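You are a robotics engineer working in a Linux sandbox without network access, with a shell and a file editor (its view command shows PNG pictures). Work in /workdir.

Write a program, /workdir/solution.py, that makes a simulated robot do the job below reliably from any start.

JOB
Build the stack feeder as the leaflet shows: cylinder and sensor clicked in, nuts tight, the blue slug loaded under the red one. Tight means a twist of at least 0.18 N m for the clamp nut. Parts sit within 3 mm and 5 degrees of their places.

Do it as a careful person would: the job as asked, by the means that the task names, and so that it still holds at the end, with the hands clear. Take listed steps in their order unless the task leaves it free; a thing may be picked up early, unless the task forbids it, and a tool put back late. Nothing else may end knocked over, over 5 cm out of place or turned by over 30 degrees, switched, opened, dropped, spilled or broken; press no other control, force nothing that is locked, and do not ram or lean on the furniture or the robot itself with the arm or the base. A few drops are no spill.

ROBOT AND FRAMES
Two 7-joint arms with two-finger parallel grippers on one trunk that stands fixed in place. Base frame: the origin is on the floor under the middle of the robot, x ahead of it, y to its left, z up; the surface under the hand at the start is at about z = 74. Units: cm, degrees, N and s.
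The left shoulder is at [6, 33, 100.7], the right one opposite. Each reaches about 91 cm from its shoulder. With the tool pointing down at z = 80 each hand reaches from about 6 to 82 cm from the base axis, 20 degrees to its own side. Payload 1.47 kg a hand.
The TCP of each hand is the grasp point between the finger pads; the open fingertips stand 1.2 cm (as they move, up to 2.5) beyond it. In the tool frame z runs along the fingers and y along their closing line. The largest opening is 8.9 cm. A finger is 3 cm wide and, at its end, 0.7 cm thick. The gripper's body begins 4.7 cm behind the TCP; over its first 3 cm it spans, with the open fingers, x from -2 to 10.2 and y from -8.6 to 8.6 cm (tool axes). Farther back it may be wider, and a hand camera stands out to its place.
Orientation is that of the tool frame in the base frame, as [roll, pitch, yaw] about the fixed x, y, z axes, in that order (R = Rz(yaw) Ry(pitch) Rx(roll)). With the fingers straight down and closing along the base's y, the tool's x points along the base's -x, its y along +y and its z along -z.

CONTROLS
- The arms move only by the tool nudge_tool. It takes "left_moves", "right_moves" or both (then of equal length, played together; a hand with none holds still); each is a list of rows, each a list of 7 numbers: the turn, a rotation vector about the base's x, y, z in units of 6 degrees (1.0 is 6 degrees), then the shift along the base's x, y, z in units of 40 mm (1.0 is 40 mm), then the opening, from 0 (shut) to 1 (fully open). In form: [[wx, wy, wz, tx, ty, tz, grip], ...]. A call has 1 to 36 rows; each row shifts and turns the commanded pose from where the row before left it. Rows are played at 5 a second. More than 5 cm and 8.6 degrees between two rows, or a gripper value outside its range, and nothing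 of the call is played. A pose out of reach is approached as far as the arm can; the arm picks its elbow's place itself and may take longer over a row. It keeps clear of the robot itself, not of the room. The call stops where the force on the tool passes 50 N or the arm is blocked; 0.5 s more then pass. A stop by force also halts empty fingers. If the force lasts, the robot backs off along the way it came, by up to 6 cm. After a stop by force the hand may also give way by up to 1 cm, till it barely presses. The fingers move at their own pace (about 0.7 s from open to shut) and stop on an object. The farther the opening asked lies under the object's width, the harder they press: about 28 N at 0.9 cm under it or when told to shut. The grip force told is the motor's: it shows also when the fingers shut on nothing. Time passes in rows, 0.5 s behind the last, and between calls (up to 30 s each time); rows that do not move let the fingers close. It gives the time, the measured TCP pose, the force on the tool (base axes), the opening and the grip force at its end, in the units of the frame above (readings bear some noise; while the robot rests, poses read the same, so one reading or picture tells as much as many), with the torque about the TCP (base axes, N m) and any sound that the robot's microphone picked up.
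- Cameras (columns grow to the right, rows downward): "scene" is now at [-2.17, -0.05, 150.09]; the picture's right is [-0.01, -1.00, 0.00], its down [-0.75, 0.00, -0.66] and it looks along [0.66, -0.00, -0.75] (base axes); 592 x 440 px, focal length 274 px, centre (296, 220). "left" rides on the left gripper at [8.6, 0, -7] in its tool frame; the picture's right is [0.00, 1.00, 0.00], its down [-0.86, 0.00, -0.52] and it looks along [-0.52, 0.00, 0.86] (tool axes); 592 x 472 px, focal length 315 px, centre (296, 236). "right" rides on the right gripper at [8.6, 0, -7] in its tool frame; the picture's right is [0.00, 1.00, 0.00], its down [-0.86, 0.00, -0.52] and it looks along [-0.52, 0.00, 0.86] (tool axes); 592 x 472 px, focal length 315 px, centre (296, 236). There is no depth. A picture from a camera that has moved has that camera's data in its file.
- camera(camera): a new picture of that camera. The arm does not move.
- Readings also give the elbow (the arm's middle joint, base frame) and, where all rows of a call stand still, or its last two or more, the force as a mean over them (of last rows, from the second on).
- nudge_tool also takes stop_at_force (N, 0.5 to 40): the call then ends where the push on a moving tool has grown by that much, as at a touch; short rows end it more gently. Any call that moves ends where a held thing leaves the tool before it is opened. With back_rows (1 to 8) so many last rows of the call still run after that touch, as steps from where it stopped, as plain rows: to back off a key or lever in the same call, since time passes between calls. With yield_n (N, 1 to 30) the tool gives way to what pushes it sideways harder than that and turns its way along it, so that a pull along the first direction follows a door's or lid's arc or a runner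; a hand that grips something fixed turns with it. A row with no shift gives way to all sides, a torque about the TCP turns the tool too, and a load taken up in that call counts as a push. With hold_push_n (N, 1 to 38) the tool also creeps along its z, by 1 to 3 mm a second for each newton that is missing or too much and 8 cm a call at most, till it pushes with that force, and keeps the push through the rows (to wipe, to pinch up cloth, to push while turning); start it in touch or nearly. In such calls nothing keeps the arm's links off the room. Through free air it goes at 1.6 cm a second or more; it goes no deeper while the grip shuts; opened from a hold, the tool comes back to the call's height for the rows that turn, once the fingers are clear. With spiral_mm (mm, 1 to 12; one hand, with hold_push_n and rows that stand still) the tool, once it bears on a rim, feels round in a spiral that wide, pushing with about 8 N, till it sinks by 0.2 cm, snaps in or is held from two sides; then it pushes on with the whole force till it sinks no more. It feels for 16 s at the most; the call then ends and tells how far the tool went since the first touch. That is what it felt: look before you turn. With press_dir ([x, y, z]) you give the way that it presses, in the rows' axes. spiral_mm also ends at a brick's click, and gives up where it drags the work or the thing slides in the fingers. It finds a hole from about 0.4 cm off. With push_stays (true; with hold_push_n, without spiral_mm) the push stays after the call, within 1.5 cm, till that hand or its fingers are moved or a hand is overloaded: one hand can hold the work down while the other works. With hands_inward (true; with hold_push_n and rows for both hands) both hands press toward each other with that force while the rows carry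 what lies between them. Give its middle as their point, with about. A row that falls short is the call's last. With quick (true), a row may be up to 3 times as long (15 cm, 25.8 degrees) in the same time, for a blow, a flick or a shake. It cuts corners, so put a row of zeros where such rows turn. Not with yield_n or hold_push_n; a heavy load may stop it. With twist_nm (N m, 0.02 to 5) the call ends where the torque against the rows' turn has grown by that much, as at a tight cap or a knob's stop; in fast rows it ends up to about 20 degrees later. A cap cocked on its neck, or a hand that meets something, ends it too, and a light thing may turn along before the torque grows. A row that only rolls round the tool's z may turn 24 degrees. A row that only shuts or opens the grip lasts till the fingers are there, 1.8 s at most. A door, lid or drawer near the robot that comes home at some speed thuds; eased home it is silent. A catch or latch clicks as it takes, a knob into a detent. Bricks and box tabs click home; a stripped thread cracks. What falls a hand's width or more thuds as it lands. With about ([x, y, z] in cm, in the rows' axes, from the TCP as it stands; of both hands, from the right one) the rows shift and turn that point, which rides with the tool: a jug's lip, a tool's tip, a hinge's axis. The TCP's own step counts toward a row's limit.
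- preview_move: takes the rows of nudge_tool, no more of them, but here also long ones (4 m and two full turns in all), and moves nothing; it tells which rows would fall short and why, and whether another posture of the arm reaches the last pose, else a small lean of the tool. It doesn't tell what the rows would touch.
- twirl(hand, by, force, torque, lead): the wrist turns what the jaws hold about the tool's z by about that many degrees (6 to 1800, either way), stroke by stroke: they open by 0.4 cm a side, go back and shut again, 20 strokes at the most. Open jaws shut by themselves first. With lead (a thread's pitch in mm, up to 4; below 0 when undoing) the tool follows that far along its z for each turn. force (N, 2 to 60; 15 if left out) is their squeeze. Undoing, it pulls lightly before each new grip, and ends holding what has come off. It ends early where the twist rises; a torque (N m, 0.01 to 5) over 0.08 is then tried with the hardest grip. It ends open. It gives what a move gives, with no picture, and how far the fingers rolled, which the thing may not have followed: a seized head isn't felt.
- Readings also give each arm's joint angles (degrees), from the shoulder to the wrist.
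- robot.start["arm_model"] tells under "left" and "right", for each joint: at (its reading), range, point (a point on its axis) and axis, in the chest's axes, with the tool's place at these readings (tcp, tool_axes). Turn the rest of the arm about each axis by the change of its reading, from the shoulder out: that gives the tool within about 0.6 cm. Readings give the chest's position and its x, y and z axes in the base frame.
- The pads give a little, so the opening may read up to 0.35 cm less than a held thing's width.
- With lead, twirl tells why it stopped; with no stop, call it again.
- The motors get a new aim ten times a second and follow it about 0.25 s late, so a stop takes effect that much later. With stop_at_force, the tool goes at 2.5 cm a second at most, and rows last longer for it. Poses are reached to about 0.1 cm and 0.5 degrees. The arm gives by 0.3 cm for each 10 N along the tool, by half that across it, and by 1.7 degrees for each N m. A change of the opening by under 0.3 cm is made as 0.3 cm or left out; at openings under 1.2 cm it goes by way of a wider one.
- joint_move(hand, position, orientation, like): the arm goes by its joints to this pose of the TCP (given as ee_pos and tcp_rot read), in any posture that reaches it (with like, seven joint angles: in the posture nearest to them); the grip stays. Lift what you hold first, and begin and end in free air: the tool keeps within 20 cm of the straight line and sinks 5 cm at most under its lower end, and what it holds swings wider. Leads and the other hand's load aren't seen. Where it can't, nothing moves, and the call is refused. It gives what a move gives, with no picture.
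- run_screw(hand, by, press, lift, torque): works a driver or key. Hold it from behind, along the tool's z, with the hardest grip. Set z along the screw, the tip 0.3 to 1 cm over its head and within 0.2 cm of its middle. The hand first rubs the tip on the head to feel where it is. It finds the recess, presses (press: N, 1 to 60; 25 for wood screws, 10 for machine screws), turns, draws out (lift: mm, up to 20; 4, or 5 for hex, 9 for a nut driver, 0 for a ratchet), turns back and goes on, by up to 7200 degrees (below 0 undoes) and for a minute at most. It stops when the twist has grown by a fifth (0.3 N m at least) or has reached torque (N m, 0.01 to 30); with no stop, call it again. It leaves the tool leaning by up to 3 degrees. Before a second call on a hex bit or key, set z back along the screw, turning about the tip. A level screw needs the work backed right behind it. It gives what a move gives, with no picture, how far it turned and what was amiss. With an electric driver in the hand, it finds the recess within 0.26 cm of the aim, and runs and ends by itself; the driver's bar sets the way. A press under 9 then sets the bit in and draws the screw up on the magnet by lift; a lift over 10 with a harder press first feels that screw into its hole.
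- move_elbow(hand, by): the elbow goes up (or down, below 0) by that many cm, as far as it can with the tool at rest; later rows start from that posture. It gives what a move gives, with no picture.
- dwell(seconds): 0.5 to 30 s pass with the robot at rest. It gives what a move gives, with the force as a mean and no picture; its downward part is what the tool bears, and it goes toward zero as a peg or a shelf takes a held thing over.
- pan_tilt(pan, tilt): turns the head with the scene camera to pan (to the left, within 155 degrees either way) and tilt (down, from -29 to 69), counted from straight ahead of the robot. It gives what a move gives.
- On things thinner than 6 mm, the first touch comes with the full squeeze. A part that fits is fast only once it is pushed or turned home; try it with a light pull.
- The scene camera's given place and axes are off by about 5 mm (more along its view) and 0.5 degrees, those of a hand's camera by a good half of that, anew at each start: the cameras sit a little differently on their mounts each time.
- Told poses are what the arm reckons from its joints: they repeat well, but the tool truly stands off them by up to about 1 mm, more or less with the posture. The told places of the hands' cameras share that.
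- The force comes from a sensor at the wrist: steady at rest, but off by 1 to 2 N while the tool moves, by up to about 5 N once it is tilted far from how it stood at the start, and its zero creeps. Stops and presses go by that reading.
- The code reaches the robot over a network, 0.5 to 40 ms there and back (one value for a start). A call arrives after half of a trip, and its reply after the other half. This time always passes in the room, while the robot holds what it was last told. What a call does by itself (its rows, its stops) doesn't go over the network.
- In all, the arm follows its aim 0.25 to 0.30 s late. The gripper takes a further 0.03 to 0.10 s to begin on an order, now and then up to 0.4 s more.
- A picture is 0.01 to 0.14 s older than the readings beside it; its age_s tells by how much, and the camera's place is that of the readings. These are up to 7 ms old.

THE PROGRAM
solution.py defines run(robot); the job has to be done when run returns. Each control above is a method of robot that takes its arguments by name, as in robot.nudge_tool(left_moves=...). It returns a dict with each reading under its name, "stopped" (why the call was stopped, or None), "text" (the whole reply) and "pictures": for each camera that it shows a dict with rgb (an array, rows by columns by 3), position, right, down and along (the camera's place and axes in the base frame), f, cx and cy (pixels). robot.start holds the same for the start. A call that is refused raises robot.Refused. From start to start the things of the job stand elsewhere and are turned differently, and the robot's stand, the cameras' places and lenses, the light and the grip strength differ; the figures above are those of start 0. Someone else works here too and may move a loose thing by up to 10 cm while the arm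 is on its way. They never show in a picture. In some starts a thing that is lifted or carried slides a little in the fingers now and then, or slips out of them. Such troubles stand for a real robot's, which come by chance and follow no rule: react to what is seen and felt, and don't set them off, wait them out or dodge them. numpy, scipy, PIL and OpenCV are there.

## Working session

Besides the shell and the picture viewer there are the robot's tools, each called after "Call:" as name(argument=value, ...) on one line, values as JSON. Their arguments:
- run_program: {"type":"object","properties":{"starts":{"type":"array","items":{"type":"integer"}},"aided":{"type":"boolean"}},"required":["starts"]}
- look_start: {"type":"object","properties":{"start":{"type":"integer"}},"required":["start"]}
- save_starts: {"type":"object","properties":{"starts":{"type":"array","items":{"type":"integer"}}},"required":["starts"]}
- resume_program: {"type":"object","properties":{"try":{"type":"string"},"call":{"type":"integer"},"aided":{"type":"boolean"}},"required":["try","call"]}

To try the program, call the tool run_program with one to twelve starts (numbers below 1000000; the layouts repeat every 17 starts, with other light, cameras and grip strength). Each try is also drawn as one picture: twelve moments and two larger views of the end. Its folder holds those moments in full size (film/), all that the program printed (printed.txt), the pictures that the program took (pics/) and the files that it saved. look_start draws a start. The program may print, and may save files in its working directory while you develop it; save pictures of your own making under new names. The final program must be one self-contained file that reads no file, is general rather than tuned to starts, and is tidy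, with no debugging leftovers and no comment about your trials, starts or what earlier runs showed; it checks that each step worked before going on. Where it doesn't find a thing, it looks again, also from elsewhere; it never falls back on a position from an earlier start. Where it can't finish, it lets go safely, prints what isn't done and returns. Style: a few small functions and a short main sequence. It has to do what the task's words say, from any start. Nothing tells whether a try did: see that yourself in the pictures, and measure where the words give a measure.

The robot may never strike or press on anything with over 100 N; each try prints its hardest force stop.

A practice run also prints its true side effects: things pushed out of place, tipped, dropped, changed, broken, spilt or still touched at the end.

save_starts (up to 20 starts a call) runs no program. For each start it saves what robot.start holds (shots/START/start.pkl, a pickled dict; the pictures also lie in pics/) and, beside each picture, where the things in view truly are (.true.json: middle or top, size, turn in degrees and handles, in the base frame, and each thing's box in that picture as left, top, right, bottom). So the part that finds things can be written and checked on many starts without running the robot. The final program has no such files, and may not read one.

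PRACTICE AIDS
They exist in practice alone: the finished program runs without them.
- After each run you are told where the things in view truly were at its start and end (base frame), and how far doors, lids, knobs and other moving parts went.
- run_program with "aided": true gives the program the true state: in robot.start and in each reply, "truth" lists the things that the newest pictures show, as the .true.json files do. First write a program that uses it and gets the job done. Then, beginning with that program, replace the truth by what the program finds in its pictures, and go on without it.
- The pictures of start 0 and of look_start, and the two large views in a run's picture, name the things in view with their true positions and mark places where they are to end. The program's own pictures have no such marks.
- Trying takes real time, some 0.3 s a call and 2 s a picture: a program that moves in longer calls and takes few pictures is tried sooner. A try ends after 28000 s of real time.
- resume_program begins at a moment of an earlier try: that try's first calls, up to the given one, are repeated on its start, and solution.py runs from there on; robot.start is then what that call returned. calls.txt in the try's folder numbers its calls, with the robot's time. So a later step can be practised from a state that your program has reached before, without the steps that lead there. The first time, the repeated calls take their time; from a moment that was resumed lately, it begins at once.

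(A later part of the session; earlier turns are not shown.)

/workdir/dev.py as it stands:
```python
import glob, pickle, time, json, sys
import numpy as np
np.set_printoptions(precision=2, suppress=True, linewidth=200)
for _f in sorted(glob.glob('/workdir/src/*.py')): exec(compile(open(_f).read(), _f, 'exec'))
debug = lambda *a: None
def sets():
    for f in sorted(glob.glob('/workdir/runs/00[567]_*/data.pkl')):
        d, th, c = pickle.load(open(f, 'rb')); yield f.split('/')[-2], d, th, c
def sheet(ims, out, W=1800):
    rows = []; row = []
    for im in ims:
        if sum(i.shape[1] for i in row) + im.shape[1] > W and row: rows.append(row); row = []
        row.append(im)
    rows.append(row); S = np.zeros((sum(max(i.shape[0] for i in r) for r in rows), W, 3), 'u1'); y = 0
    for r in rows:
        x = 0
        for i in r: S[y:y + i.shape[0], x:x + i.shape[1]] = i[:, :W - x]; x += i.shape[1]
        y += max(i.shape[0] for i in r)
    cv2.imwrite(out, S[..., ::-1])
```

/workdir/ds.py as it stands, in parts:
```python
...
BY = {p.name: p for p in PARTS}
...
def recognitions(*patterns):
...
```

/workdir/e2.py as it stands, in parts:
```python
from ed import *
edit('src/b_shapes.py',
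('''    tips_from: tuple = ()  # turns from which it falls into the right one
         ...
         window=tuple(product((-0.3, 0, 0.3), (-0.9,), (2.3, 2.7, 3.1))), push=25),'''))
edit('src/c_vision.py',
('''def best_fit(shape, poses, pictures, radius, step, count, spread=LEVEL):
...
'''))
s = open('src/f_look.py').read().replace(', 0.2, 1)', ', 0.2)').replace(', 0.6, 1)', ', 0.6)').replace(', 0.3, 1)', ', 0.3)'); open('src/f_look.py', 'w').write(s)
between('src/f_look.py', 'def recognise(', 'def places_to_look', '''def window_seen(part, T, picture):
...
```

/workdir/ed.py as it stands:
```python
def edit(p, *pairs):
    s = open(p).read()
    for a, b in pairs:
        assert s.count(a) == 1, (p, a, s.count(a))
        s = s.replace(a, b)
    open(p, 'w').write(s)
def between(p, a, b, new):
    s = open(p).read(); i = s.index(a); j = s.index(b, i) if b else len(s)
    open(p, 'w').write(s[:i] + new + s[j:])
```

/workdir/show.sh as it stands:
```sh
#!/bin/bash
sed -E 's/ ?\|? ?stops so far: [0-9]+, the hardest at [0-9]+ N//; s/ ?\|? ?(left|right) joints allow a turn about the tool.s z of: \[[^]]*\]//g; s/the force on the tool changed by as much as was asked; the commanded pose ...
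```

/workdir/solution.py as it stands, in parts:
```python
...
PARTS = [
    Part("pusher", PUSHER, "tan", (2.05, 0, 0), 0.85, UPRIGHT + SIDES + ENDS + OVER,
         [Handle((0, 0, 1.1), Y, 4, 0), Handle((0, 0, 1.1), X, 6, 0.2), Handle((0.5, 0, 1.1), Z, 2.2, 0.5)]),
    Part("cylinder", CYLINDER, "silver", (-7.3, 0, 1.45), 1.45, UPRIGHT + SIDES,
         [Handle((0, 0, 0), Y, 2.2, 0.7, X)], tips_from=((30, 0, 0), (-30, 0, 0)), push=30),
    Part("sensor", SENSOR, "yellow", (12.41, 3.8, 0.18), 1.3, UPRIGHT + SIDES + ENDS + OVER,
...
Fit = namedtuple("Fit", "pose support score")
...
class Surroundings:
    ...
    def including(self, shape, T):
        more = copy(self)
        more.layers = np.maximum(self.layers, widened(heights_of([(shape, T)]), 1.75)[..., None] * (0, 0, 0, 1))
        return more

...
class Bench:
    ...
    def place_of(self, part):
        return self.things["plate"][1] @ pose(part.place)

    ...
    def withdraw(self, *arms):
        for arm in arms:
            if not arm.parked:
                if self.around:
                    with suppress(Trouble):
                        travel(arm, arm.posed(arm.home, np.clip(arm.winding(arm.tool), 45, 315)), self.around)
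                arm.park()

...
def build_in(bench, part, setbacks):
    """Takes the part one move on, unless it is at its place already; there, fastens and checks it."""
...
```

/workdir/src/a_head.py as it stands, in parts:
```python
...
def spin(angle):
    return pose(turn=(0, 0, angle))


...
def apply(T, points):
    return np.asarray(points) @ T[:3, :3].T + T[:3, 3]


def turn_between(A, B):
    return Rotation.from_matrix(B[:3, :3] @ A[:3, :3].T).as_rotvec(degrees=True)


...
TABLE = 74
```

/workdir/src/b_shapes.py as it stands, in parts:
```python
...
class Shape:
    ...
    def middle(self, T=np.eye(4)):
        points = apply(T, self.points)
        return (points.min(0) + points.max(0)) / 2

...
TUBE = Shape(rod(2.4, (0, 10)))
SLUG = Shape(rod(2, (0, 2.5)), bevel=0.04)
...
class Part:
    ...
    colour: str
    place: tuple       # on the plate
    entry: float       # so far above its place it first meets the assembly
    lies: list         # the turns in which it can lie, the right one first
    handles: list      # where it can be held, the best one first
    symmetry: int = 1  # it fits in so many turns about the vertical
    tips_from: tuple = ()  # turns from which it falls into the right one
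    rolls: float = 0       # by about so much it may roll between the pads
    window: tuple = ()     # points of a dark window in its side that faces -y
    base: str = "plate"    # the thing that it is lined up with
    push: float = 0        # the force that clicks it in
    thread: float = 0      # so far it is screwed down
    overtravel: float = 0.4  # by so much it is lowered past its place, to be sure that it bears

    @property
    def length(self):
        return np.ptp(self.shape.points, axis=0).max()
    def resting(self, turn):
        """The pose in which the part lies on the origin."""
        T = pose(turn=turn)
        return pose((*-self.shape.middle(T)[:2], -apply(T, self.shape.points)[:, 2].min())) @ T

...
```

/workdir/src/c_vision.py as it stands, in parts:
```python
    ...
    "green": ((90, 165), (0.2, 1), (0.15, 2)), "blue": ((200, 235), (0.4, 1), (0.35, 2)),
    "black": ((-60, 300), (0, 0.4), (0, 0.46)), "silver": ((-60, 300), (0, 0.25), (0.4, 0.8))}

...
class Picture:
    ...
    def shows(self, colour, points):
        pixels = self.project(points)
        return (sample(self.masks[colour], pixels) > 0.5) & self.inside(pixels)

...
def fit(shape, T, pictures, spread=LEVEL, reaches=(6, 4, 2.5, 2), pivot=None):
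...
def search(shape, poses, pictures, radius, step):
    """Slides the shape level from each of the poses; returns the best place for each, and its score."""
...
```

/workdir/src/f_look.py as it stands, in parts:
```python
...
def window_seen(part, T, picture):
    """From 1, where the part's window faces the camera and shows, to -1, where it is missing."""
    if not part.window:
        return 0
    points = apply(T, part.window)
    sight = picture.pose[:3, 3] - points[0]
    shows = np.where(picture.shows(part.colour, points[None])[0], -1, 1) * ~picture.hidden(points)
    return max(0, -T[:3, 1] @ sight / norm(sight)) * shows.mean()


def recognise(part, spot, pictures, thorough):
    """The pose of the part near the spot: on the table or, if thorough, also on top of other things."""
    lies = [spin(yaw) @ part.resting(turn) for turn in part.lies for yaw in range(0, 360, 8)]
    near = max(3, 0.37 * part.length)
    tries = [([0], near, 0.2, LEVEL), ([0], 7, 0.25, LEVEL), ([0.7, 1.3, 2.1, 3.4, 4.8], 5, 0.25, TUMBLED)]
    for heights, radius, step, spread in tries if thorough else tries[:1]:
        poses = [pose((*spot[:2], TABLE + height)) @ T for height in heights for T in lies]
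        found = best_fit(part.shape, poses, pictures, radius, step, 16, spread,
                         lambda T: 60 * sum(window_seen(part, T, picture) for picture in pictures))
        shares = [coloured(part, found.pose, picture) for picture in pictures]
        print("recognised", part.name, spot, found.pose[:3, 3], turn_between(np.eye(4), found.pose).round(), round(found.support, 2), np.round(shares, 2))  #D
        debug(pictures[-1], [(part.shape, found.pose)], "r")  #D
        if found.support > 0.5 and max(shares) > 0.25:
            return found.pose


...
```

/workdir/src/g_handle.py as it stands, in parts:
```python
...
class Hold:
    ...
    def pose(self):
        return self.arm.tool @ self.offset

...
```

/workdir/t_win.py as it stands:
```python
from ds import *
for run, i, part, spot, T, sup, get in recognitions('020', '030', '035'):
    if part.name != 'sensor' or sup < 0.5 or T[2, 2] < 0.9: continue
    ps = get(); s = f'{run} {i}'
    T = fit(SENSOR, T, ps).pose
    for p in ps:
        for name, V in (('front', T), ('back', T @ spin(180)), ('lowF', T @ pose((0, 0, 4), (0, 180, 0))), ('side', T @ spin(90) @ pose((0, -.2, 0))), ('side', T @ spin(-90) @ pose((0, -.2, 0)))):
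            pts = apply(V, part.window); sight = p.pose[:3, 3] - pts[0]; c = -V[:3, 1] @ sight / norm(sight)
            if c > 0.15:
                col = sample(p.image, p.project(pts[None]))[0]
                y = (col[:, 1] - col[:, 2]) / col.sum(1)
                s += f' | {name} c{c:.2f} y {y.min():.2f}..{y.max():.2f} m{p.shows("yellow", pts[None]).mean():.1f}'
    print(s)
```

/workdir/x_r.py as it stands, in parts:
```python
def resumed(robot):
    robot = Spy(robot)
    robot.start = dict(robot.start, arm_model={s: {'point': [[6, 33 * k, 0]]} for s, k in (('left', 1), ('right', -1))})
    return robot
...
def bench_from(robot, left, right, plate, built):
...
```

```bash
cd /workdir && python - <<'E'
from ed import *
edit('src/c_vision.py', ('''"silver": ((-60, 300), (0, 0.25), (0.4, 0.8))}''', '''"silver": ((-60, 300), (0, 0.25), (0.4, 0.8)),
    "plum": ((-60, 15), (0.12, 0.8), (0, 0.8))}'''))
edit('src/f_look.py', ('np.where(picture.shows(part.colour, points[None])[0], -1, 1)', 'np.where(picture.shows("plum", points[None])[0], 1, -1)'))
edit('src/b_shapes.py', ('points of a dark window', 'points of a plum window'))
E
sed -i 's/s += f. | {name} c.*/h = cv2.cvtColor(col[None], cv2.COLOR_RGB2HSV)[0]; h[:, 0] = (h[:, 0] + 60) % 360 - 60; s += f" | {name} h{h[:,0].min():.0f}..{h[:,0].max():.0f} s{h[:,1].min():.2f} v{h[:,2].max():.2f} m{p.shows("plum", pts[None]).mean():.1f}"/' t_win.py && python t_win.py
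```

```text
020_start53 215 | side h42..42 s0.67 v0.96 m0.0 | back h43..44 s0.71 v1.09 m0.0
020_start54 231 | side h42..43 s0.65 v0.96 m0.0 | front h-19..-13 s0.33 v0.40 m1.0 | lowF h16..36 s0.34 v0.55 m0.1
020_start54 250 | side h42..43 s0.66 v0.97 m0.0 | front h-17..-14 s0.32 v0.40 m1.0 | lowF h16..37 s0.34 v0.54 m0.2
020_start54 271 | side h42..43 s0.66 v0.96 m0.0 | front h-18..-15 s0.32 v0.40 m1.0 | lowF h17..36 s0.35 v0.55 m0.0
020_start69 239 | side h38..39 s0.54 v0.69 m0.0 | front h-11..-6 s0.47 v0.58 m1.0 | lowF h24..43 s0.52 v0.85 m0.0
020_start69 266 | front h-12..-10 s0.41 v0.52 m1.0 | lowF h21..42 s0.45 v0.76 m0.0 | side h35..36 s0.55 v0.66 m0.0
020_start69 292 | front h-13..4 s0.18 v0.56 m1.0 | lowF h21..35 s0.23 v0.63 m0.0 | side h42..42 s0.62 v0.97 m0.0 | front h-17..-6 s0.26 v0.47 m1.0 | lowF h22..37 s0.33 v0.61 m0.0 | side h32..34 s0.39 v0.70 m0.0
030_start55 188 | back h35..36 s0.46 v0.67 m0.0 | side h40..42 s0.59 v0.91 m0.0 | front h-10..-1 s0.42 v0.62 m1.0 | lowF h26..42 s0.51 v0.86 m0.0 | side h39..41 s0.46 v0.95 m0.0
030_start56 234 | front h-13..9 s0.23 v0.50 m1.0 | lowF h16..32 s0.28 v0.57 m0.2 | side h41..42 s0.55 v0.77 m0.0 | back h42..43 s0.59 v0.86 m0.0 | side h39..41 s0.37 v0.82 m0.0
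030_start57 218 | side h41..42 s0.64 v0.85 m0.0 | back h43..44 s0.68 v0.95 m0.0
030_start57 270 | side h38..39 s0.58 v0.76 m0.0 | front h-9..-5 s0.52 v0.63 m1.0 | lowF h21..42 s0.55 v0.95 m0.0
030_start58 197 | front h-14..4 s0.25 v0.49 m1.0 | lowF h18..36 s0.31 v0.57 m0.1 | side h42..43 s0.64 v0.97 m0.0 | back h40..42 s0.58 v0.81 m0.0 | side h41..43 s0.56 v0.94 m0.0
030_start59 201 | side h41..43 s0.57 v0.76 m0.0 | back h43..44 s0.62 v0.87 m0.0
035_start60 225 | front h-8..4 s0.28 v0.52 m1.0 | lowF h25..37 s0.38 v0.63 m0.0 | side h41..42 s0.61 v0.90 m0.0 | back h43..43 s0.65 v1.00 m0.0 | side h40..41 s0.47 v0.89 m0.0
035_start61 326 | side h42..43 s0.60 v0.78 m0.0 | back h-18..-9 s0.36 v0.39 m1.0
035_start63 182 | side h41..41 s0.64 v0.90 m0.0 | back h42..43 s0.67 v1.00 m0.0
035_start64 205 | side h43..44 s0.62 v0.81 m0.0 | front h-18..-13 s0.33 v0.43 m1.0 | lowF h19..38 s0.40 v0.59 m0.0
035_start65 175 | side h40..43 s0.61 v0.81 m0.0 | back h43..44 s0.65 v0.87 m0.0
035_start66 259 | front h-8..9 s0.29 v0.65 m1.0 | lowF h24..41 s0.37 v0.81 m0.0 | side h40..42 s0.56 v0.85 m0.0 | back h36..39 s0.49 v0.63 m0.0 | side h38..41 s0.44 v0.88 m0.0
035_start67 199 | front h-8..2 s0.26 v0.50 m1.0 | lowF h16..36 s0.34 v0.59 m0.0 | side h41..42 s0.55 v0.93 m0.0 | back h41..42 s0.54 v0.83 m0.0 | side h42..43 s0.58 v0.83 m0.0
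```

```bash
cd /workdir && sed -i 's/"plum": ((-60, 15), (0.12, 0.8), (0, 0.8))/"plum": ((-60, 16), (0.08, 0.8), (0, 0.9))/' src/c_vision.py && cat > t_flip.py <<'E'
from ds import *
from multiprocessing import Pool
R = [r for r in recognitions('020', '030', '035') if r[5] > 0.5]
def one(k):
    run, i, part, spot, T, sup, get = R[k]
    ps = get(); off = norm((apply(T, part.shape.middle()) - spot)[:2]); spot = apply(T, part.shape.middle())
    lies = [spin(yaw) @ part.resting(turn) for turn in part.lies for yaw in range(0, 360, 8)]
    starts = []
    for sc, P in search(part.shape, [pose((*spot[:2], TABLE)) @ P for P in lies], ps, max(3, 0.37 * part.length), .2):
        if len(starts) < 16 and all(norm(turn_between(P, o)) > 25 for o in starts): starts.append(P)
    fits = [(f.score + 60 * sum(window_seen(part, f.pose, p) for p in ps), f) for f in (fit(part.shape, P, ps) for P in starts)]
    fits.sort(key=lambda f: -f[0])
    def differs(A, B):
        if norm(apply(A, part.shape.middle()) - apply(B, part.shape.middle())) > 0.4: return True
        if part.shape in (TUBE, SLUG): return abs(A[:3, 2] @ B[:3, 2]) < 0.97
        if part.symmetry == 16: return A[:3, 2] @ B[:3, 2] < 0.97
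        return min(norm(turn_between(A, B @ spin(360 * k / part.symmetry))) for k in range(part.symmetry)) > 10
    best = fits[0]; rival = next((f for f in fits if differs(best[1].pose, f[1].pose)), (0, best[1]))
    return part.name, run, i, round(off, 1), round(best[0]), round(best[0] - rival[0]), round(best[1].support, 2), differs(T, best[1].pose), round(best[1].pose[2, 2], 1), round(rival[1].pose[2, 2], 1)
with Pool(2) as pool: out = pool.map(one, range(len(R)))
pickle.dump(out, open('flip.pkl', 'wb'))
for name in BY:
    rows = sorted((o for o in out if o[0] == name), key=lambda o: o[5])
    print(name, len(rows), 'offsets', np.percentile([o[3] for o in rows], [25, 50, 75, 90]))
    for o in rows[:3] + [o for o in rows[3:] if o[7]]: print('   ', *o[1:])
E
time python t_flip.py
```

```text
pusher 24 offsets [0.4  0.5  0.85 2.32]
    030_start56 40 0.2 87 16 0.79 False 1.0 -1.0
    035_start62 40 0.6 88 17 0.79 False 1.0 -1.0
    035_start66 59 3.2 98 18 0.85 False 1.0 -1.0
    035_start61 71 7.4 111 22 0.89 True 1.0 -1.0
cylinder 42 offsets [1.23 1.7  1.8  2.09]
    030_start59 108 1.7 95 12 0.73 False 0.0 -0.0
    020_start53 77 1.7 44 13 0.57 False 0.0 0.0
    030_start57 80 1.0 94 15 0.73 False 0.0 -0.0
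    035_start62 126 8.4 104 16 0.74 True 1.0 0.0
sensor 47 offsets [0.2  0.3  0.65 2.04]
    035_start65 175 0.1 54 12 0.79 False 1.0 -1.0
    035_start60 182 0.3 59 13 0.79 False -0.0 -0.0
    030_start57 145 0.4 59 14 0.81 False 0.0 -0.0
    035_start61 326 0.2 85 30 0.77 True 1.0 1.0
bridge 15 offsets [0.45 0.6  0.75 0.8 ]
    030_start58 237 0.6 179 179 0.75 False 1.0 1.0
    030_start57 323 0.4 185 181 0.78 False 1.0 1.0
    035_start66 316 3.6 199 195 0.78 False 1.0 1.0
near nut 14 offsets [0.83 0.9  1.   1.1 ]
    030_start58 277 0.7 33 45 0.69 False 1.0 -1.0
    035_start65 258 1.1 40 46 0.74 False 1.0 -1.0
    020_start53 289 1.1 48 50 0.8 False 1.0 -1.0
far nut 21 offsets [0.8 1.  5.9 5.9]
    020_start69 563 5.9 37 38 0.76 False -1.0 0.2
    020_start69 494 5.9 39 41 0.77 False -1.0 0.2
    020_start69 529 5.9 38 42 0.77 False -1.0 1.0
tube 14 offsets [1.73 2.   2.18 2.3 ]
    030_start55 364 1.8 71 113 0.72 False 1.0 -0.0
    030_start57 457 2.3 94 116 0.82 False 1.0 -0.0
    030_start56 431 2.3 81 118 0.76 False 1.0 0.0
blue slug 23 offsets [0.6  1.   5.45 5.6 ]
    020_start53 461 5.5 -3 0 0.42 True 0.0 -0.0
    020_start53 589 5.6 -4 0 0.42 True 0.0 0.0
    020_start53 644 5.6 -3 1 0.42 True 0.0 -0.0
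    020_start53 516 5.6 -1 2 0.44 True -0.0 0.0
    020_start53 782 5.4 -3 3 0.42 True -0.0 0.0
    020_start53 581 5.6 -3 5 0.42 True 0.0 0.0
    020_start53 716 5.4 0 5 0.45 True -0.0 0.0
    020_start53 774 5.6 -4 5 0.42 True 0.0 0.0
    020_start53 708 4.2 1 8 0.46 True 0.0 -0.0
    020_start53 453 4.2 2 16 0.47 True -0.0 -0.0
red slug 12 offsets [0.65 0.75 0.9  0.99]
    030_start55 440 0.7 40 51 0.74 False 1.0 0.0
    020_start54 505 0.5 48 58 0.82 False 1.0 -0.0
    030_start57 564 0.9 50 60 0.82 False 1.0 -0.0
real	3m35.153s
user	6m59.280s
sys	0m1.809s
```

```bash
cd /workdir && cat > x_t.py <<'E'
def run(robot):
    robot = resumed(robot)
    bench = bench_from(robot, FIXL, FIXR, PLATE_AT, K)
    part = PARTS[K]
    bench.let_go_at.append(apply(bench.place_of(part), part.shape.middle()))
    bench.around = bench.around.including(part.shape, bench.place_of(part))
    setbacks = 1
    for _ in range(8):
        try:
            if build_in(bench, part, setbacks): break
            setbacks = 0
        except Trouble as t:
            print('TROUBLE', t); setbacks += 1
    bench.withdraw(*bench.arms)
    print(' ' * 2400 + '.')
K = 1
FIXL, FIXR = ((0.07, 0.34, 0.25), (-0.12, 0.14, 0.18)), ((-0.14, 0.35, 0.07), (0.22, -0.24, -0.18))
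PLATE_AT = pose((64.55, 0.18, 75.2)) @ spin(-90)
E
cat src/*.py x_dev.py x_r.py x_t.py > solution.py
```

```text
(no output)
```

Call:
resume_program(try="035_start62", call=154, aided=true)

```text
start 62: the program ran to its end; ended at 471 s after 62 calls; force stops 0; side effects: none; picture: runs/036_start62/film.png
truly, at the start (base frame, cm): feed pusher middle [72.1, 30.0, 75.1], turned -100.0 degrees; tube bridge middle [53.9, -20.8, 76.3], turned -139.0 degrees; stack tube middle [62.0, -34.9, 79.0], turned 171.0 degrees; test slug middle [46.0, 12.6, 75.2], turned -38.0 degrees; test slug middle [47.4, -33.3, 75.2], turned 36.0 degrees; feed cylinder middle [57.5, 18.6, 75.3], turned -144.0 degrees; light sensor middle [52.2, -6.6, 74.8], turned -33.0 degrees; clamp nut middle [75.1, 7.7, 75.5], turned -117.0 degrees; clamp nut middle [78.5, -20.1, 75.5], turned 155.0 degrees
truly, at the end (base frame, cm): feed pusher middle [64.5, -1.9, 76.3], turned -90.0 degrees; tube bridge middle [53.9, -20.8, 76.3], turned -139.0 degrees; stack tube middle [62.0, -34.9, 79.0], turned 171.0 degrees; test slug middle [46.0, 12.6, 75.2], turned -38.0 degrees; test slug middle [47.4, -33.3, 75.2], turned 36.0 degrees; feed cylinder middle [64.5, 5.9, 77.2], turned -90.0 degrees; light sensor middle [52.2, -6.6, 74.8], turned -33.0 degrees; clamp nut middle [75.1, 7.7, 75.5], turned -117.0 degrees; clamp nut middle [78.5, -20.1, 75.5], turned 155.0 degrees; camera tray middle [61.5, -54.5, 75.7], turned -90.0 degrees
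.8 ]
    [61 t=469.1 nudge_tool ] left joints allow a turn about the tool's z of: [120.0, -360.0]
                                                                                                                                                                                                                                                                                                                                                                                                                                                                                                                                                                                                                                                                                                                                                                                                                                                                                                                                                                                                                                                                                                                                                                                                                                                                                                                                                                                                                                                                                                                                                                                                                                                                                                                                                                                                                                                                                                                                                                                                                                                                                                                                                                                                                                                                                                                                                                                              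                                                                                                  .
```

```bash
cd /workdir && ./show.sh 036 200 | head -30; sed -i 's/^K = 1/K = 2/; s/^FIXL, FIXR = .*/FIXL, FIXR = ((0.08, 0.36, -0.02), (-0.15, -0.19, -0.19)), ((-0.22, -0.03, 0.27), (-0.15, -0.09, 0.02))/; s/^PLATE_AT = .*/PLATE_AT = pose((69.53, -4.75, 75.2)) @ spin(-90)/' x_t.py; cat src/*.py x_dev.py x_r.py x_t.py > solution.py
```

```text
  sits [0.04 0.04 0.02] [-0.3 -0.7 -0. ] 0.69 [0.71 0.71]
    [12 t=338.1 nudge_tool {'stop_at_force': 4}] | stopped in row 17 (left hand): TOUCH
TROUBLE it does not click in
recognised cylinder [64.55  5.88 77.12] [62.05  6.14 75.3 ] [ 69. -70. -70.] 0.4 [0.65 0.93]
recognised cylinder [64.55  5.88 77.12] [62.1   6.11 75.3 ] [ 70. -68. -68.] 0.39 [0.62 0.9 ]
recognised cylinder [64.55  5.88 77.12] [64.58  7.5  76.65] [-0. -0. 90.] 0.76 [0.79 0.76]
recognised cylinder [64.59  9.1  77.13] [62.11  6.16 75.3 ] [ 69. -70. -70.] 0.4 [0.94 0.85]
recognised cylinder [64.59  9.1  77.13] [62.11  5.92 75.3 ] [ 69. -70. -70.] 0.42 [0.93 0.84]
recognised cylinder [64.59  9.1  77.13] [64.58  7.5  76.68] [-1. -0. 90.] 0.76 [0.72 0.81]
plan cylinder left True 2.2 pick lean [-0. -1. -0.] 113.0 place lean [-0. -0. -0.] 294.0 [64.6  7.5 76.6] [  0.   0. -90.]
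  before grasp [0.01 0.04 0.  ] [0.  0.  0.3] 0.73 truth [-0.09 -0.04  0.05] tilt 0/1
  gripped 2.17 [-0.05 -0.09 -0.12] [ 0.2  0.1 -0.3]
  in hand [ 0.08  0.08 -0.01] [-0.8 -0.1  0. ] 0.6 truth [-0.04  0.01  0.01] tilt 1/1
  base [-0.02  0.03  0.03] [-0.  -0.  -0.2] 0.77 miss [-0.11  0.02 -2.63] [ 0.3  0.6 -0.1]
  in hand [ 0.01  0.02 -0.02] [-0.1 -0.1  0. ] 0.64 truth [-0.04 -0.01 -0.05] tilt 0/0
  base [-0.    0.04  0.02] [-0.   -0.   -0.21] 0.74 miss [ 0.    0.01 -2.01] [-0.1  0.2 -0. ]
    [48 t=439.0 nudge_tool {'stop_at_force': 4}] | stopped in row 20 (left hand): TOUCH
  lowered [-0.01  0.    0.17]
    [51 t=449.1 nudge_tool {'hold_push_n': 30, 'spiral_mm': 2}] | the left tool went since the first touch: [-0.07, 0.02, -0.16] | heard: snap | stopped in row 8 (left hand): it sank and bears again, 
  pressed [ 0.02  0.01 -0.01]
  sits [0.02 0.02 0.02] [-0.1 -0.5 -0.2] 0.76 [0.74 0.8 ]
                                                                                                                                                                                                        
```

Call:
resume_program(try="035_start61", call=352, aided=true)

```text
start 61: the program ran to its end; ended at 899 s after 54 calls; force stops 0; side effects: none; picture: runs/037_start61/film.png
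truly, at the start (base frame, cm): feed pusher middle [58.1, 7.3, 75.1], turned -50.0 degrees; tube bridge middle [66.4, -29.7, 76.3], turned 93.0 degrees; stack tube middle [79.7, -32.7, 79.0], turned 131.0 degrees; test slug middle [54.8, -19.8, 75.2], turned 69.0 degrees; test slug middle [55.2, -37.2, 75.2], turned -164.0 degrees; feed cylinder middle [75.5, 25.9, 75.3], turned 101.0 degrees; light sensor middle [66.6, 23.3, 74.8], turned 126.0 degrees; clamp nut middle [70.5, 14.1, 75.5], turned -66.0 degrees; clamp nut middle [60.3, -13.4, 75.5], turned -63.0 degrees
truly, at the end (base frame, cm): feed pusher middle [69.4, -6.8, 76.3], turned -90.0 degrees; tube bridge middle [66.4, -29.7, 76.3], turned 93.0 degrees; stack tube middle [79.7, -32.7, 79.0], turned 131.0 degrees; test slug middle [54.8, -19.8, 75.2], turned 69.0 degrees; test slug middle [55.2, -37.2, 75.2], turned -164.0 degrees; feed cylinder middle [69.5, 0.9, 77.2], turned -90.0 degrees; light sensor middle [73.3, -17.2, 77.4], turned -90.0 degrees; clamp nut middle [70.5, 14.1, 75.5], turned -66.0 degrees; clamp nut middle [60.3, -13.4, 75.5], turned -63.0 degrees
75]
    [53 t=893.0 nudge_tool ] right joints allow a turn about the tool's z of: [120.0, -360.0]
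                                                                                                                                                                                                                                                                                                                                                                                                                                                                                                                                                                                                                                                                                                                                                                                                                                                                                                                                                                                                                                                                                                                                                                                                                                                                                                                                                                                                                                                                                                                                                                                                                                                                                                                                                                                                                                                                                                                                                                                                                                                                                                                                                                                                                                                                                                                                                                                                                                                                                                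.
```

```bash
cd /workdir && ./show.sh 037 200 | head -12; python - <<'E'
from ed import *
edit('src/f_look.py', ('''    for heights, radius, step, spread in tries if thorough else tries[:1]:
''', '''    best = Fit(None, 0, -np.inf)
    for heights, radius, step, spread in tries if thorough else tries[:1]:
'''), ('''        if found.support > 0.5 and max(shares) > 0.25:
            return found.pose
''', '''        if found.support > 0.5 and max(shares) > 0.25 and found.score > best.score:
            best = found
        if best.support > 0.68:
            break
    return best.pose
'''))
E
cat src/*.py x_dev.py > solution.py; python -c "
import runpy; runpy.run_path('solution.py')"
```

```text
  sits [-0.1   0.06  0.15] [0.5 1.3 1.4] 0.62 [1. 1.]
    [12 t=786.3 nudge_tool {'stop_at_force': 4}] | stopped in row 7 (right hand): TOUCH
TROUBLE it does not click in
recognised sensor [ 73.31 -17.16  77.36] [ 73.45 -17.62  74.04] [ 0. -0. 53.] 0.47 [0.87 0.72]
recognised sensor [ 73.31 -17.16  77.36] [ 73.16 -17.17  74.04] [ 0.  0. 90.] 0.49 [0.73 0.79]
recognised sensor [ 73.31 -17.16  77.36] [ 73.16 -17.16  75.41] [ 1.  1. 90.] 0.74 [0.99 1.  ]
plan sensor right True 1.6 pick lean [0. 2. 0.] 284.0 place lean [-0. -0. -0.] 103.0 [ 73.3 -17.2  75.4] [  0.   0. -90.]
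  before grasp [0.05 0.   0.  ] [ 0.  -0.   1.6] 0.77 truth [ 0.02 -0.04  0.02] tilt 0/2
  gripped 1.61 [ 0.02 -0.    0.  ] [ 0.   0.2 -0. ]
  in hand [0.05 0.02 0.06] [ 0.   0.2 -0. ] 0.76 truth [0.05 0.11 0.1 ] tilt 1/0
  base [-0.03 -0.   -0.03] [-0.   -0.   -0.02] 0.79 miss [-0.07 -0.06 -2.47] [-0.2  0.1 -0.2]
  in hand [-0.01 -0.   -0.01] [ 0.   0.2 -0. ] 0.73 truth [0.04 0.08 0.09] tilt 1/0
```

Call:
run_program(starts=[61,62,68,70,71,72,73,74,75,76,77,86], aided=true)

```text
start 61: the program ran to its end; ended at 2777 s after 872 calls; force stops 0; side effects: none; picture: runs/038_start61/film.png
truly, at the start (base frame, cm): feed pusher middle [58.1, 7.3, 75.1], turned -50.0 degrees; tube bridge middle [66.4, -29.7, 76.3], turned 93.0 degrees; stack tube middle [79.7, -32.7, 79.0], turned 131.0 degrees; test slug middle [54.8, -19.8, 75.2], turned 69.0 degrees; test slug middle [55.2, -37.2, 75.2], turned -164.0 degrees; feed cylinder middle [75.5, 25.9, 75.3], turned 101.0 degrees; light sensor middle [66.6, 23.3, 74.8], turned 126.0 degrees; clamp nut middle [70.5, 14.1, 75.5], turned -66.0 degrees; clamp nut middle [60.3, -13.4, 75.5], turned -63.0 degrees
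truly, at the end (base frame, cm): feed pusher middle [69.5, -6.8, 76.3], turned -89.0 degrees; tube bridge middle [67.9, -13.8, 78.6], turned 112.0 degrees; stack tube middle [79.7, -32.7, 79.0], turned 131.0 degrees; test slug middle [54.8, -19.8, 75.2], turned 69.0 degrees; test slug middle [55.2, -37.2, 75.2], turned -164.0 degrees; feed cylinder middle [69.5, 0.9, 77.2], turned -90.0 degrees; light sensor middle [73.3, -17.2, 77.4], turned -90.0 degrees; clamp nut middle [70.5, 14.1, 75.5], turned -66.0 degrees; clamp nut middle [60.3, -13.4, 75.5], turned -63.0 degrees
.
    [871 t=2771.6 nudge_tool ] right joints allow a turn about the tool's z of: [120.0, -360.0]
                                                                                                                                                                                                                                                                                                                                                                                                                                                                                                                                                                                                                                                                                                                                                                                                                                                                                                                                                                                                                                                                                                                                                                                                                                                                                                                                                                                                                                                                                                                                                                                                                                                                                                                                                                                       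                                                                                                                                                                                                                                                                                                                                                                                                                                                                                                                                                                                                                                                                                                         .

start 62: the program ran to its end; ended at 1287 s after 501 calls; force stops 0; side effects: none; picture: runs/038_start62/film.png
truly, at the start (base frame, cm): feed pusher middle [72.1, 30.0, 75.1], turned -100.0 degrees; tube bridge middle [53.9, -20.8, 76.3], turned -139.0 degrees; stack tube middle [62.0, -34.9, 79.0], turned 171.0 degrees; test slug middle [46.0, 12.6, 75.2], turned -38.0 degrees; test slug middle [47.4, -33.3, 75.2], turned 36.0 degrees; feed cylinder middle [57.5, 18.6, 75.3], turned -144.0 degrees; light sensor middle [52.2, -6.6, 74.8], turned -33.0 degrees; clamp nut middle [75.1, 7.7, 75.5], turned -117.0 degrees; clamp nut middle [78.5, -20.1, 75.5], turned 155.0 degrees
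truly, at the end (base frame, cm): feed pusher middle [64.4, -1.9, 76.3], turned -90.0 degrees; tube bridge middle [64.5, -6.9, 77.5], turned -90.0 degrees; stack tube middle [64.5, -7.0, 83.7], turned -167.0 degrees; test slug middle [64.5, -6.9, 76.4], turned -76.0 degrees; feed cylinder middle [64.5, 5.9, 77.2], turned -90.0 degrees; light sensor middle [68.3, -12.2, 77.4], turned -88.0 degrees; clamp nut middle [68.7, -7.0, 80.2], turned -137.0 degrees; clamp nut middle [60.3, -7.0, 80.2], turned 146.0 degrees; camera tray middle [61.5, -54.5, 75.7], turned -90.0 degrees
.
    [500 t=1282.6 nudge_tool ] right joints allow a turn about the tool's z of: [150.0, -360.0]
                                                                                                                                                                                                                                                                                                                                                                                                                                                                                                                                                                                                                                                                                                                                                                                                                                                                                                                                                                                                                                                                                                                                                                                                                                                                                                                                                                                                                                                                                                                                                                                                                                                                                                                                                                                       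                                                                                                                                                                                                                                                                                                                                                                                                                                                                                                                                                                                                                                                                                                         .

start 68: the program ran to its end; ended at 1431 s after 566 calls; force stops 0; side effects: none; picture: runs/038_start68/film.png
truly, at the start (base frame, cm): feed pusher middle [47.7, 14.4, 75.1], turned 74.0 degrees; tube bridge middle [71.5, -18.1, 76.3], turned 166.0 degrees; stack tube middle [73.9, -1.7, 79.0], turned 131.0 degrees; test slug middle [46.8, 0.7, 75.2], turned -3.0 degrees; test slug middle [54.9, -29.9, 75.2], turned 12.0 degrees; feed cylinder middle [63.0, 33.1, 75.3], turned 179.0 degrees; light sensor middle [53.0, -10.1, 74.8], turned 16.0 degrees; clamp nut middle [52.7, -22.0, 75.5], turned 2.0 degrees; clamp nut middle [53.5, 5.6, 75.5], turned 64.0 degrees
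truly, at the end (base frame, cm): feed pusher middle [64.5, 3.2, 76.3], turned -90.0 degrees; tube bridge middle [64.5, -2.0, 77.5], turned 90.0 degrees; stack tube middle [64.5, -2.0, 83.7], turned 99.0 degrees; test slug middle [64.4, -2.0, 76.4], turned -34.0 degrees; test slug middle [64.5, -2.0, 78.9], turned 33.0 degrees; feed cylinder middle [64.5, 10.9, 77.2], turned -90.0 degrees; light sensor middle [68.3, -7.2, 77.4], turned -90.0 degrees; clamp nut middle [68.7, -2.0, 80.2], turned -22.0 degrees; clamp nut middle [60.3, -2.0, 80.2], turned 46.0 degrees; camera tray middle [61.5, -49.5, 75.7], turned -90.0 degrees
.
    [565 t=1425.9 nudge_tool ] right joints allow a turn about the tool's z of: [150.0, -360.0]
                                                                                                                                                                                                                                                                                                                                                                                                                                                                                                                                                                                                                                                                                                                                                                                                                                                                                                                                                                                                                                                                                                                                                                                                                                                                                                                                                                                                                                                                                                                                                                                                                                                                                                                                   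                                                                                                                                                                                                                                                                                                                                                                                                                                                                                                                                                                                                                                                                                                                                                             .

start 70: the program ran to its end; ended at 1235 s after 491 calls; force stops 0; side effects: none; picture: runs/038_start70/film.png
truly, at the start (base frame, cm): feed pusher middle [50.8, 35.0, 75.1], turned -2.0 degrees; tube bridge middle [69.1, -34.2, 76.3], turned -89.0 degrees; stack tube middle [49.7, -22.4, 79.0], turned -177.0 degrees; test slug middle [47.1, 0.9, 75.2], turned -62.0 degrees; test slug middle [41.5, -23.3, 75.2], turned 24.0 degrees; feed cylinder middle [45.9, 14.3, 75.3], turned 44.0 degrees; light sensor middle [37.5, 24.0, 74.8], turned -176.0 degrees; clamp nut middle [39.6, -6.5, 75.5], turned 35.0 degrees; clamp nut middle [73.1, -16.8, 75.5], turned 35.0 degrees
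truly, at the end (base frame, cm): feed pusher middle [59.5, -1.8, 76.3], turned -90.0 degrees; tube bridge middle [59.5, -6.9, 77.5], turned -90.0 degrees; stack tube middle [59.5, -7.0, 83.7], turned -162.0 degrees; test slug middle [59.5, -7.0, 76.4], turned -82.0 degrees; test slug middle [59.5, -7.0, 78.9], turned 35.0 degrees; feed cylinder middle [59.5, 5.9, 77.2], turned -90.0 degrees; light sensor middle [63.3, -12.2, 77.4], turned -91.0 degrees; clamp nut middle [63.7, -7.0, 80.2], turned 2.0 degrees; clamp nut middle [55.3, -7.0, 80.2], turned 25.0 degrees; camera tray middle [56.5, -54.5, 75.7], turned -90.0 degrees
.
    [490 t=1230.2 nudge_tool ] right joints allow a turn about the tool's z of: [150.0, -360.0]
                                                                                                                                                                                                                                                                                                                                                                                                                                                                                                                                                                                                                                                                                                                                                                                                                                                                                                                                                                                                                                                                                                                                                                                                                                                                                                                                                                                                                                                                                                                                                                                                                                                                                                                                 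                                                                                                                                                                                                                                                                                                                                                                                                                                                                                                                                                                                                                                                                                                                                                               .

start 71: the program ran to its end; ended at 1183 s after 456 calls; force stops 0; side effects: none; picture: runs/038_start71/film.png
truly, at the start (base frame, cm): feed pusher middle [65.6, 21.4, 75.1], turned 85.0 degrees; tube bridge middle [73.4, -23.7, 76.3], turned 139.0 degrees; stack tube middle [61.8, -36.9, 79.0], turned -42.0 degrees; test slug middle [52.9, -23.5, 75.2], turned 108.0 degrees; test slug middle [52.0, -14.8, 75.2], turned -24.0 degrees; feed cylinder middle [50.8, 22.6, 75.3], turned -178.0 degrees; light sensor middle [54.2, 2.4, 74.8], turned -11.0 degrees; clamp nut middle [50.0, 14.0, 75.5], turned -101.0 degrees; clamp nut middle [51.7, -33.8, 75.5], turned 68.0 degrees; leaflet middle [82.4, 7.9, 87.3], turned -92.0 degrees
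truly, at the end (base frame, cm): feed pusher middle [64.5, -6.8, 76.3], turned -90.0 degrees; tube bridge middle [64.5, -12.0, 77.5], turned 90.0 degrees; stack tube middle [64.5, -12.0, 83.7], turned -27.0 degrees; test slug middle [64.5, -11.9, 76.4], turned 87.0 degrees; test slug middle [64.5, -12.1, 78.9], turned -47.0 degrees; feed cylinder middle [64.5, 0.9, 77.2], turned -90.0 degrees; light sensor middle [68.3, -17.2, 77.4], turned -90.0 degrees; clamp nut middle [68.7, -12.0, 80.2], turned -116.0 degrees; clamp nut middle [60.3, -12.0, 80.2], turned 71.0 degrees; camera tray middle [61.5, -59.5, 75.7], turned -90.0 degrees
.
    [455 t=1178.2 nudge_tool ] right joints allow a turn about the tool's z of: [150.0, -360.0]
                                                                                                                                                                                                                                                                                                                                                                                                                                                                                                                                                                                                                                                                                                                                                                                                                                                                                                                                                                                                                                                                                                                                                                                                                                                                                                                                                                                                                                                                                                                                                                                                                                                                                                                          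                                                                                                                                                                                                                                                                                                                                                                                                                                                                                                                                                                                                                                                                                                                                                                      .

start 72: the program ran to its end; ended at 1419 s after 537 calls; force stops 0; side effects: none; picture: runs/038_start72/film.png
truly, at the start (base frame, cm): feed pusher middle [50.4, 34.8, 75.1], turned 80.0 degrees; tube bridge middle [52.6, -22.0, 76.3], turned -124.0 degrees; stack tube middle [70.8, -31.9, 79.0], turned -166.0 degrees; test slug middle [42.1, 9.2, 75.2], turned -137.0 degrees; test slug middle [40.2, -28.1, 75.2], turned -131.0 degrees; feed cylinder middle [56.0, 23.9, 75.3], turned 168.0 degrees; light sensor middle [46.1, 17.1, 74.8], turned -20.0 degrees; clamp nut middle [38.9, 20.1, 75.5], turned -13.0 degrees; clamp nut middle [40.1, -1.0, 75.5], turned -86.0 degrees
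truly, at the end (base frame, cm): feed pusher middle [59.5, -1.8, 76.3], turned -90.0 degrees; tube bridge middle [59.6, -7.0, 77.5], turned -90.0 degrees; stack tube middle [59.5, -7.0, 83.7], turned -141.0 degrees; test slug middle [59.5, -6.9, 76.4], turned -144.0 degrees; test slug middle [59.5, -6.9, 78.9], turned -122.0 degrees; feed cylinder middle [59.5, 5.9, 77.2], turned -90.0 degrees; light sensor middle [63.3, -12.2, 77.4], turned -90.0 degrees; clamp nut middle [55.3, -7.0, 80.2], turned -120.0 degrees; camera tray middle [56.5, -54.5, 75.7], turned -90.0 degrees
.
    [536 t=1414.7 nudge_tool ] right joints allow a turn about the tool's z of: [150.0, -360.0]
                                                                                                                                                                                                                                                                                                                                                                                                                                                                                                                                                                                                                                                                                                                                                                                                                                                                                                                                                                                                                                                                                                                                                                                                                                                                                                                                                                                                                                                                                                                                                                                                                                                                                                                                                                                     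                                                                                                                                                                                                                                                                                                                                                                                                                                                                                                                                                                                                                                                                                                           .

start 73: the program ran to its end; ended at 1282 s after 492 calls; force stops 0; side effects: none; picture: runs/038_start73/film.png
truly, at the start (base frame, cm): feed pusher middle [46.2, 34.0, 75.1], turned -66.0 degrees; tube bridge middle [47.4, 1.8, 76.3], turned 82.0 degrees; stack tube middle [57.4, -26.3, 79.0], turned -54.0 degrees; test slug middle [77.6, 11.4, 75.2], turned -42.0 degrees; test slug middle [58.8, -9.3, 75.2], turned 20.0 degrees; feed cylinder middle [61.6, 32.8, 75.3], turned -131.0 degrees; light sensor middle [54.0, 14.6, 74.8], turned 147.0 degrees; clamp nut middle [50.0, -13.0, 75.5], turned -171.0 degrees; clamp nut middle [45.2, -6.2, 75.5], turned -134.0 degrees
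truly, at the end (base frame, cm): feed pusher middle [64.5, 8.2, 76.3], turned -90.0 degrees; tube bridge middle [64.5, 3.0, 77.5], turned 90.0 degrees; stack tube middle [64.5, 3.0, 83.7], turned -32.0 degrees; test slug middle [64.4, 2.9, 78.9], turned 15.0 degrees; feed cylinder middle [64.5, 15.9, 77.2], turned -90.0 degrees; light sensor middle [68.3, -2.2, 77.4], turned -90.0 degrees; clamp nut middle [60.3, 3.0, 80.2], turned 152.0 degrees; clamp nut middle [68.7, 3.0, 80.2], turned -142.0 degrees; camera tray middle [61.5, -44.5, 75.7], turned -90.0 degrees
.
    [491 t=1277.4 nudge_tool ] right joints allow a turn about the tool's z of: [140.0, -360.0]
                                                                                                                                                                                                                                                                                                                                                                                                                                                                                                                                                                                                                                                                                                                                                                                                                                                                                                                                                                                                                                                                                                                                                                                                                                                                                                                                                                                                                                                                                                                                                                                                                                                                                                                                                                                                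                                                                                                                                                                                                                                                                                                                                                                                                                                                                                                                                                                                                                                                                                                .

start 74: the program ran to its end; ended at 1353 s after 544 calls; force stops 0; side effects: none; picture: runs/038_start74/film.png
truly, at the start (base frame, cm): feed pusher middle [47.8, 14.8, 75.1], turned 72.0 degrees; tube bridge middle [49.6, -9.1, 76.3], turned -17.0 degrees; stack tube middle [68.0, -21.0, 79.0], turned 114.0 degrees; test slug middle [56.9, -32.3, 75.2], turned -169.0 degrees; test slug middle [64.2, -30.1, 75.2], turned -27.0 degrees; feed cylinder middle [69.4, 24.6, 75.3], turned 2.0 degrees; light sensor middle [68.7, 38.8, 74.8], turned 133.0 degrees; clamp nut middle [51.0, -18.8, 75.5], turned 144.0 degrees; clamp nut middle [61.0, -19.5, 75.5], turned 114.0 degrees
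truly, at the end (base frame, cm): feed pusher middle [64.5, -1.8, 76.3], turned -90.0 degrees; tube bridge middle [64.5, -7.0, 77.5], turned -90.0 degrees; stack tube middle [64.5, -7.0, 83.7], turned 135.0 degrees; test slug middle [64.6, -7.1, 76.4], turned -148.0 degrees; test slug middle [64.5, -7.0, 78.9], turned 0.0 degrees; feed cylinder middle [64.5, 5.9, 77.2], turned -90.0 degrees; light sensor middle [68.3, -12.2, 77.4], turned -90.0 degrees; clamp nut middle [68.7, -7.0, 80.2], turned 114.0 degrees; clamp nut middle [60.3, -7.0, 80.2], turned 112.0 degrees; camera tray middle [61.5, -54.5, 75.7], turned -90.0 degrees
.
    [543 t=1348.1 nudge_tool ] right joints allow a turn about the tool's z of: [150.0, -360.0]
                                                                                                                                                                                                                                                                                                                                                                                                                                                                                                                                                                                                                                                                                                                                                                                                                                                                                                                                                                                                                                                                                                                                                                                                                                                                                                                                                                                                                                                                                                                                                                                                                                                                                                                               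                                                                                                                                                                                                                                                                                                                                                                                                                                                                                                                                                                                                                                                                                                                                                                 .

start 75: the program ran to its end; ended at 1213 s after 468 calls; force stops 0; side effects: none; picture: runs/038_start75/film.png
truly, at the start (base frame, cm): feed pusher middle [44.6, 11.5, 75.1], turned -35.0 degrees; tube bridge middle [53.7, -15.4, 76.3], turned -51.0 degrees; stack tube middle [65.2, -14.7, 79.0], turned -28.0 degrees; test slug middle [46.5, -2.6, 75.2], turned 111.0 degrees; test slug middle [40.3, 19.2, 75.2], turned -70.0 degrees; feed cylinder middle [57.0, 31.2, 75.3], turned 17.0 degrees; light sensor middle [46.7, 24.3, 74.8], turned -44.0 degrees; clamp nut middle [66.6, -7.7, 75.5], turned 68.0 degrees; clamp nut middle [39.8, -16.5, 75.5], turned -158.0 degrees
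truly, at the end (base frame, cm): feed pusher middle [59.5, 8.1, 76.3], turned -90.0 degrees; tube bridge middle [59.5, 3.0, 77.5], turned -90.0 degrees; stack tube middle [59.5, 3.0, 83.7], turned -11.0 degrees; test slug middle [59.6, 3.1, 78.9], turned -79.0 degrees; feed cylinder middle [59.5, 15.9, 77.2], turned -90.0 degrees; light sensor middle [63.3, -2.2, 77.4], turned -90.0 degrees; clamp nut middle [55.3, 3.0, 80.2], turned 1.0 degrees; clamp nut middle [63.7, 3.0, 80.2], turned -154.0 degrees; camera tray middle [56.5, -44.5, 75.7], turned -90.0 degrees
.
    [467 t=1208.7 nudge_tool ] right joints allow a turn about the tool's z of: [140.0, -360.0]
                                                                                                                                                                                                                                                                                                                                                                                                                                                                                                                                                                                                                                                                                                                                                                                                                                                                                                                                                                                                                                                                                                                                                                                                                                                                                                                                                                                                                                                                                                                                                                                                                                                                                                                                                                                                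                                                                                                                                                                                                                                                                                                                                                                                                                                                                                                                                                                                                                                                                                                .

start 76: the program ran to its end; ended at 1290 s after 507 calls; force stops 0; side effects: none; picture: runs/038_start76/film.png
truly, at the start (base frame, cm): feed pusher middle [48.7, 12.1, 75.1], turned -153.0 degrees; tube bridge middle [60.5, -24.9, 76.3], turned 102.0 degrees; stack tube middle [49.2, -18.5, 79.0], turned 94.0 degrees; test slug middle [47.8, -26.5, 75.2], turned -56.0 degrees; test slug middle [48.4, -6.4, 75.2], turned 159.0 degrees; feed cylinder middle [72.7, 21.0, 75.3], turned 50.0 degrees; light sensor middle [48.8, 5.3, 74.8], turned 39.0 degrees; clamp nut middle [54.4, 1.5, 75.5], turned -30.0 degrees; clamp nut middle [71.1, -19.0, 75.5], turned -24.0 degrees
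truly, at the end (base frame, cm): feed pusher middle [64.5, -1.8, 76.3], turned -90.0 degrees; tube bridge middle [64.6, -7.0, 77.5], turned 90.0 degrees; stack tube middle [64.6, -7.0, 83.7], turned 101.0 degrees; test slug middle [64.6, -7.1, 78.9], turned 146.0 degrees; feed cylinder middle [64.5, 5.9, 77.2], turned -90.0 degrees; light sensor middle [68.3, -12.2, 77.4], turned -90.0 degrees; clamp nut middle [68.7, -7.0, 80.2], turned -59.0 degrees; clamp nut middle [60.3, -7.0, 80.2], turned -33.0 degrees; camera tray middle [61.5, -54.5, 75.7], turned -90.0 degrees
.
    [506 t=1285.7 nudge_tool ] right joints allow a turn about the tool's z of: [150.0, -360.0]
                                                                                                                                                                                                                                                                                                                                                                                                                                                                                                                                                                                                                                                                                                                                                                                                                                                                                                                                                                                                                                                                                                                                                                                                                                                                                                                                                                                                                                                                                                                                                                                                                                                                                                                                                                                          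                                                                                                                                                                                                                                                                                                                                                                                                                                                                                                                                                                                                                                                                                                      .

start 77: the program ran to its end; ended at 1285 s after 499 calls; force stops 0; side effects: none; picture: runs/038_start77/film.png
truly, at the start (base frame, cm): feed pusher middle [73.5, 28.5, 75.1], turned -45.0 degrees; tube bridge middle [62.6, -12.7, 76.3], turned 20.0 degrees; stack tube middle [75.0, -14.6, 79.0], turned 125.0 degrees; test slug middle [53.6, 12.2, 75.2], turned -94.0 degrees; test slug middle [53.8, 0.2, 75.2], turned 65.0 degrees; feed cylinder middle [59.1, 42.0, 75.3], turned 169.0 degrees; light sensor middle [46.9, 17.8, 74.8], turned 128.0 degrees; clamp nut middle [57.8, 29.2, 75.5], turned 95.0 degrees; clamp nut middle [75.5, -7.1, 75.5], turned 84.0 degrees
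truly, at the end (base frame, cm): feed pusher middle [64.5, 8.2, 76.3], turned -90.0 degrees; tube bridge middle [64.5, 3.0, 77.5], turned 90.0 degrees; stack tube middle [64.5, 3.0, 83.7], turned 146.0 degrees; test slug middle [64.4, 3.0, 78.9], turned -140.0 degrees; feed cylinder middle [64.5, 15.9, 77.2], turned -90.0 degrees; light sensor middle [68.3, -2.2, 77.4], turned -90.0 degrees; clamp nut middle [68.7, 3.0, 80.2], turned 61.0 degrees; clamp nut middle [60.3, 3.0, 80.2], turned 31.0 degrees; camera tray middle [61.5, -44.5, 75.7], turned -90.0 degrees
.
    [498 t=1280.8 nudge_tool ] right joints allow a turn about the tool's z of: [140.0, -360.0]
                                                                                                                                                                                                                                                                                                                                                                                                                                                                                                                                                                                                                                                                                                                                                                                                                                                                                                                                                                                                                                                                                                                                                                                                                                                                                                                                                                                                                                                                                                                                                                                                                                                                                                                                                                                                 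                                                                                                                                                                                                                                                                                                                                                                                                                                                                                                                                                                                                                                                                                               .

start 86: the program ran to its end; ended at 1270 s after 498 calls; force stops 0; side effects: none; picture: runs/038_start86/film.png
truly, at the start (base frame, cm): feed pusher middle [52.9, -11.8, 75.1], turned 1.0 degrees; tube bridge middle [59.5, -30.8, 76.3], turned -8.0 degrees; stack tube middle [75.2, -32.6, 79.0], turned 100.0 degrees; test slug middle [51.3, -23.3, 75.2], turned -136.0 degrees; test slug middle [64.4, -16.6, 75.2], turned 42.0 degrees; feed cylinder middle [83.1, 22.1, 75.3], turned -27.0 degrees; light sensor middle [62.3, 29.9, 74.8], turned -59.0 degrees; clamp nut middle [72.8, -26.1, 75.5], turned -19.0 degrees; clamp nut middle [59.1, 9.9, 75.5], turned 67.0 degrees; camera tray middle [66.5, -54.5, 75.7], turned -90.0 degrees
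truly, at the end (base frame, cm): feed pusher middle [69.5, -1.8, 76.3], turned -90.0 degrees; tube bridge middle [69.5, -7.0, 77.5], turned -90.0 degrees; stack tube middle [69.5, -7.0, 83.7], turned 111.0 degrees; test slug middle [69.6, -7.0, 78.9], turned 172.0 degrees; feed cylinder middle [69.5, 5.9, 77.2], turned -90.0 degrees; light sensor middle [73.3, -12.2, 77.4], turned -90.0 degrees; clamp nut middle [65.3, -7.0, 80.2], turned 73.0 degrees; clamp nut middle [73.7, -7.0, 80.2], turned 34.0 degrees; camera tray middle [66.5, -54.5, 75.7], turned -90.0 degrees
.
    [497 t=1264.9 nudge_tool ] right joints allow a turn about the tool's z of: [150.0, -360.0]
                                                                                                                                                                                                                                                                                                                                                                                                                                                                                                                                                                                                                                                                                                                                                                                                                                                                                                                                                                                                                                                                                                                                                                                                                                                                                                                                                                                                                                                                                                                                                                                                                                                                                                                                                                                           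                                                                                                                                                                                                                                                                                                                                                                                                                                                                                                                                                                                                                                                                                                     .
```

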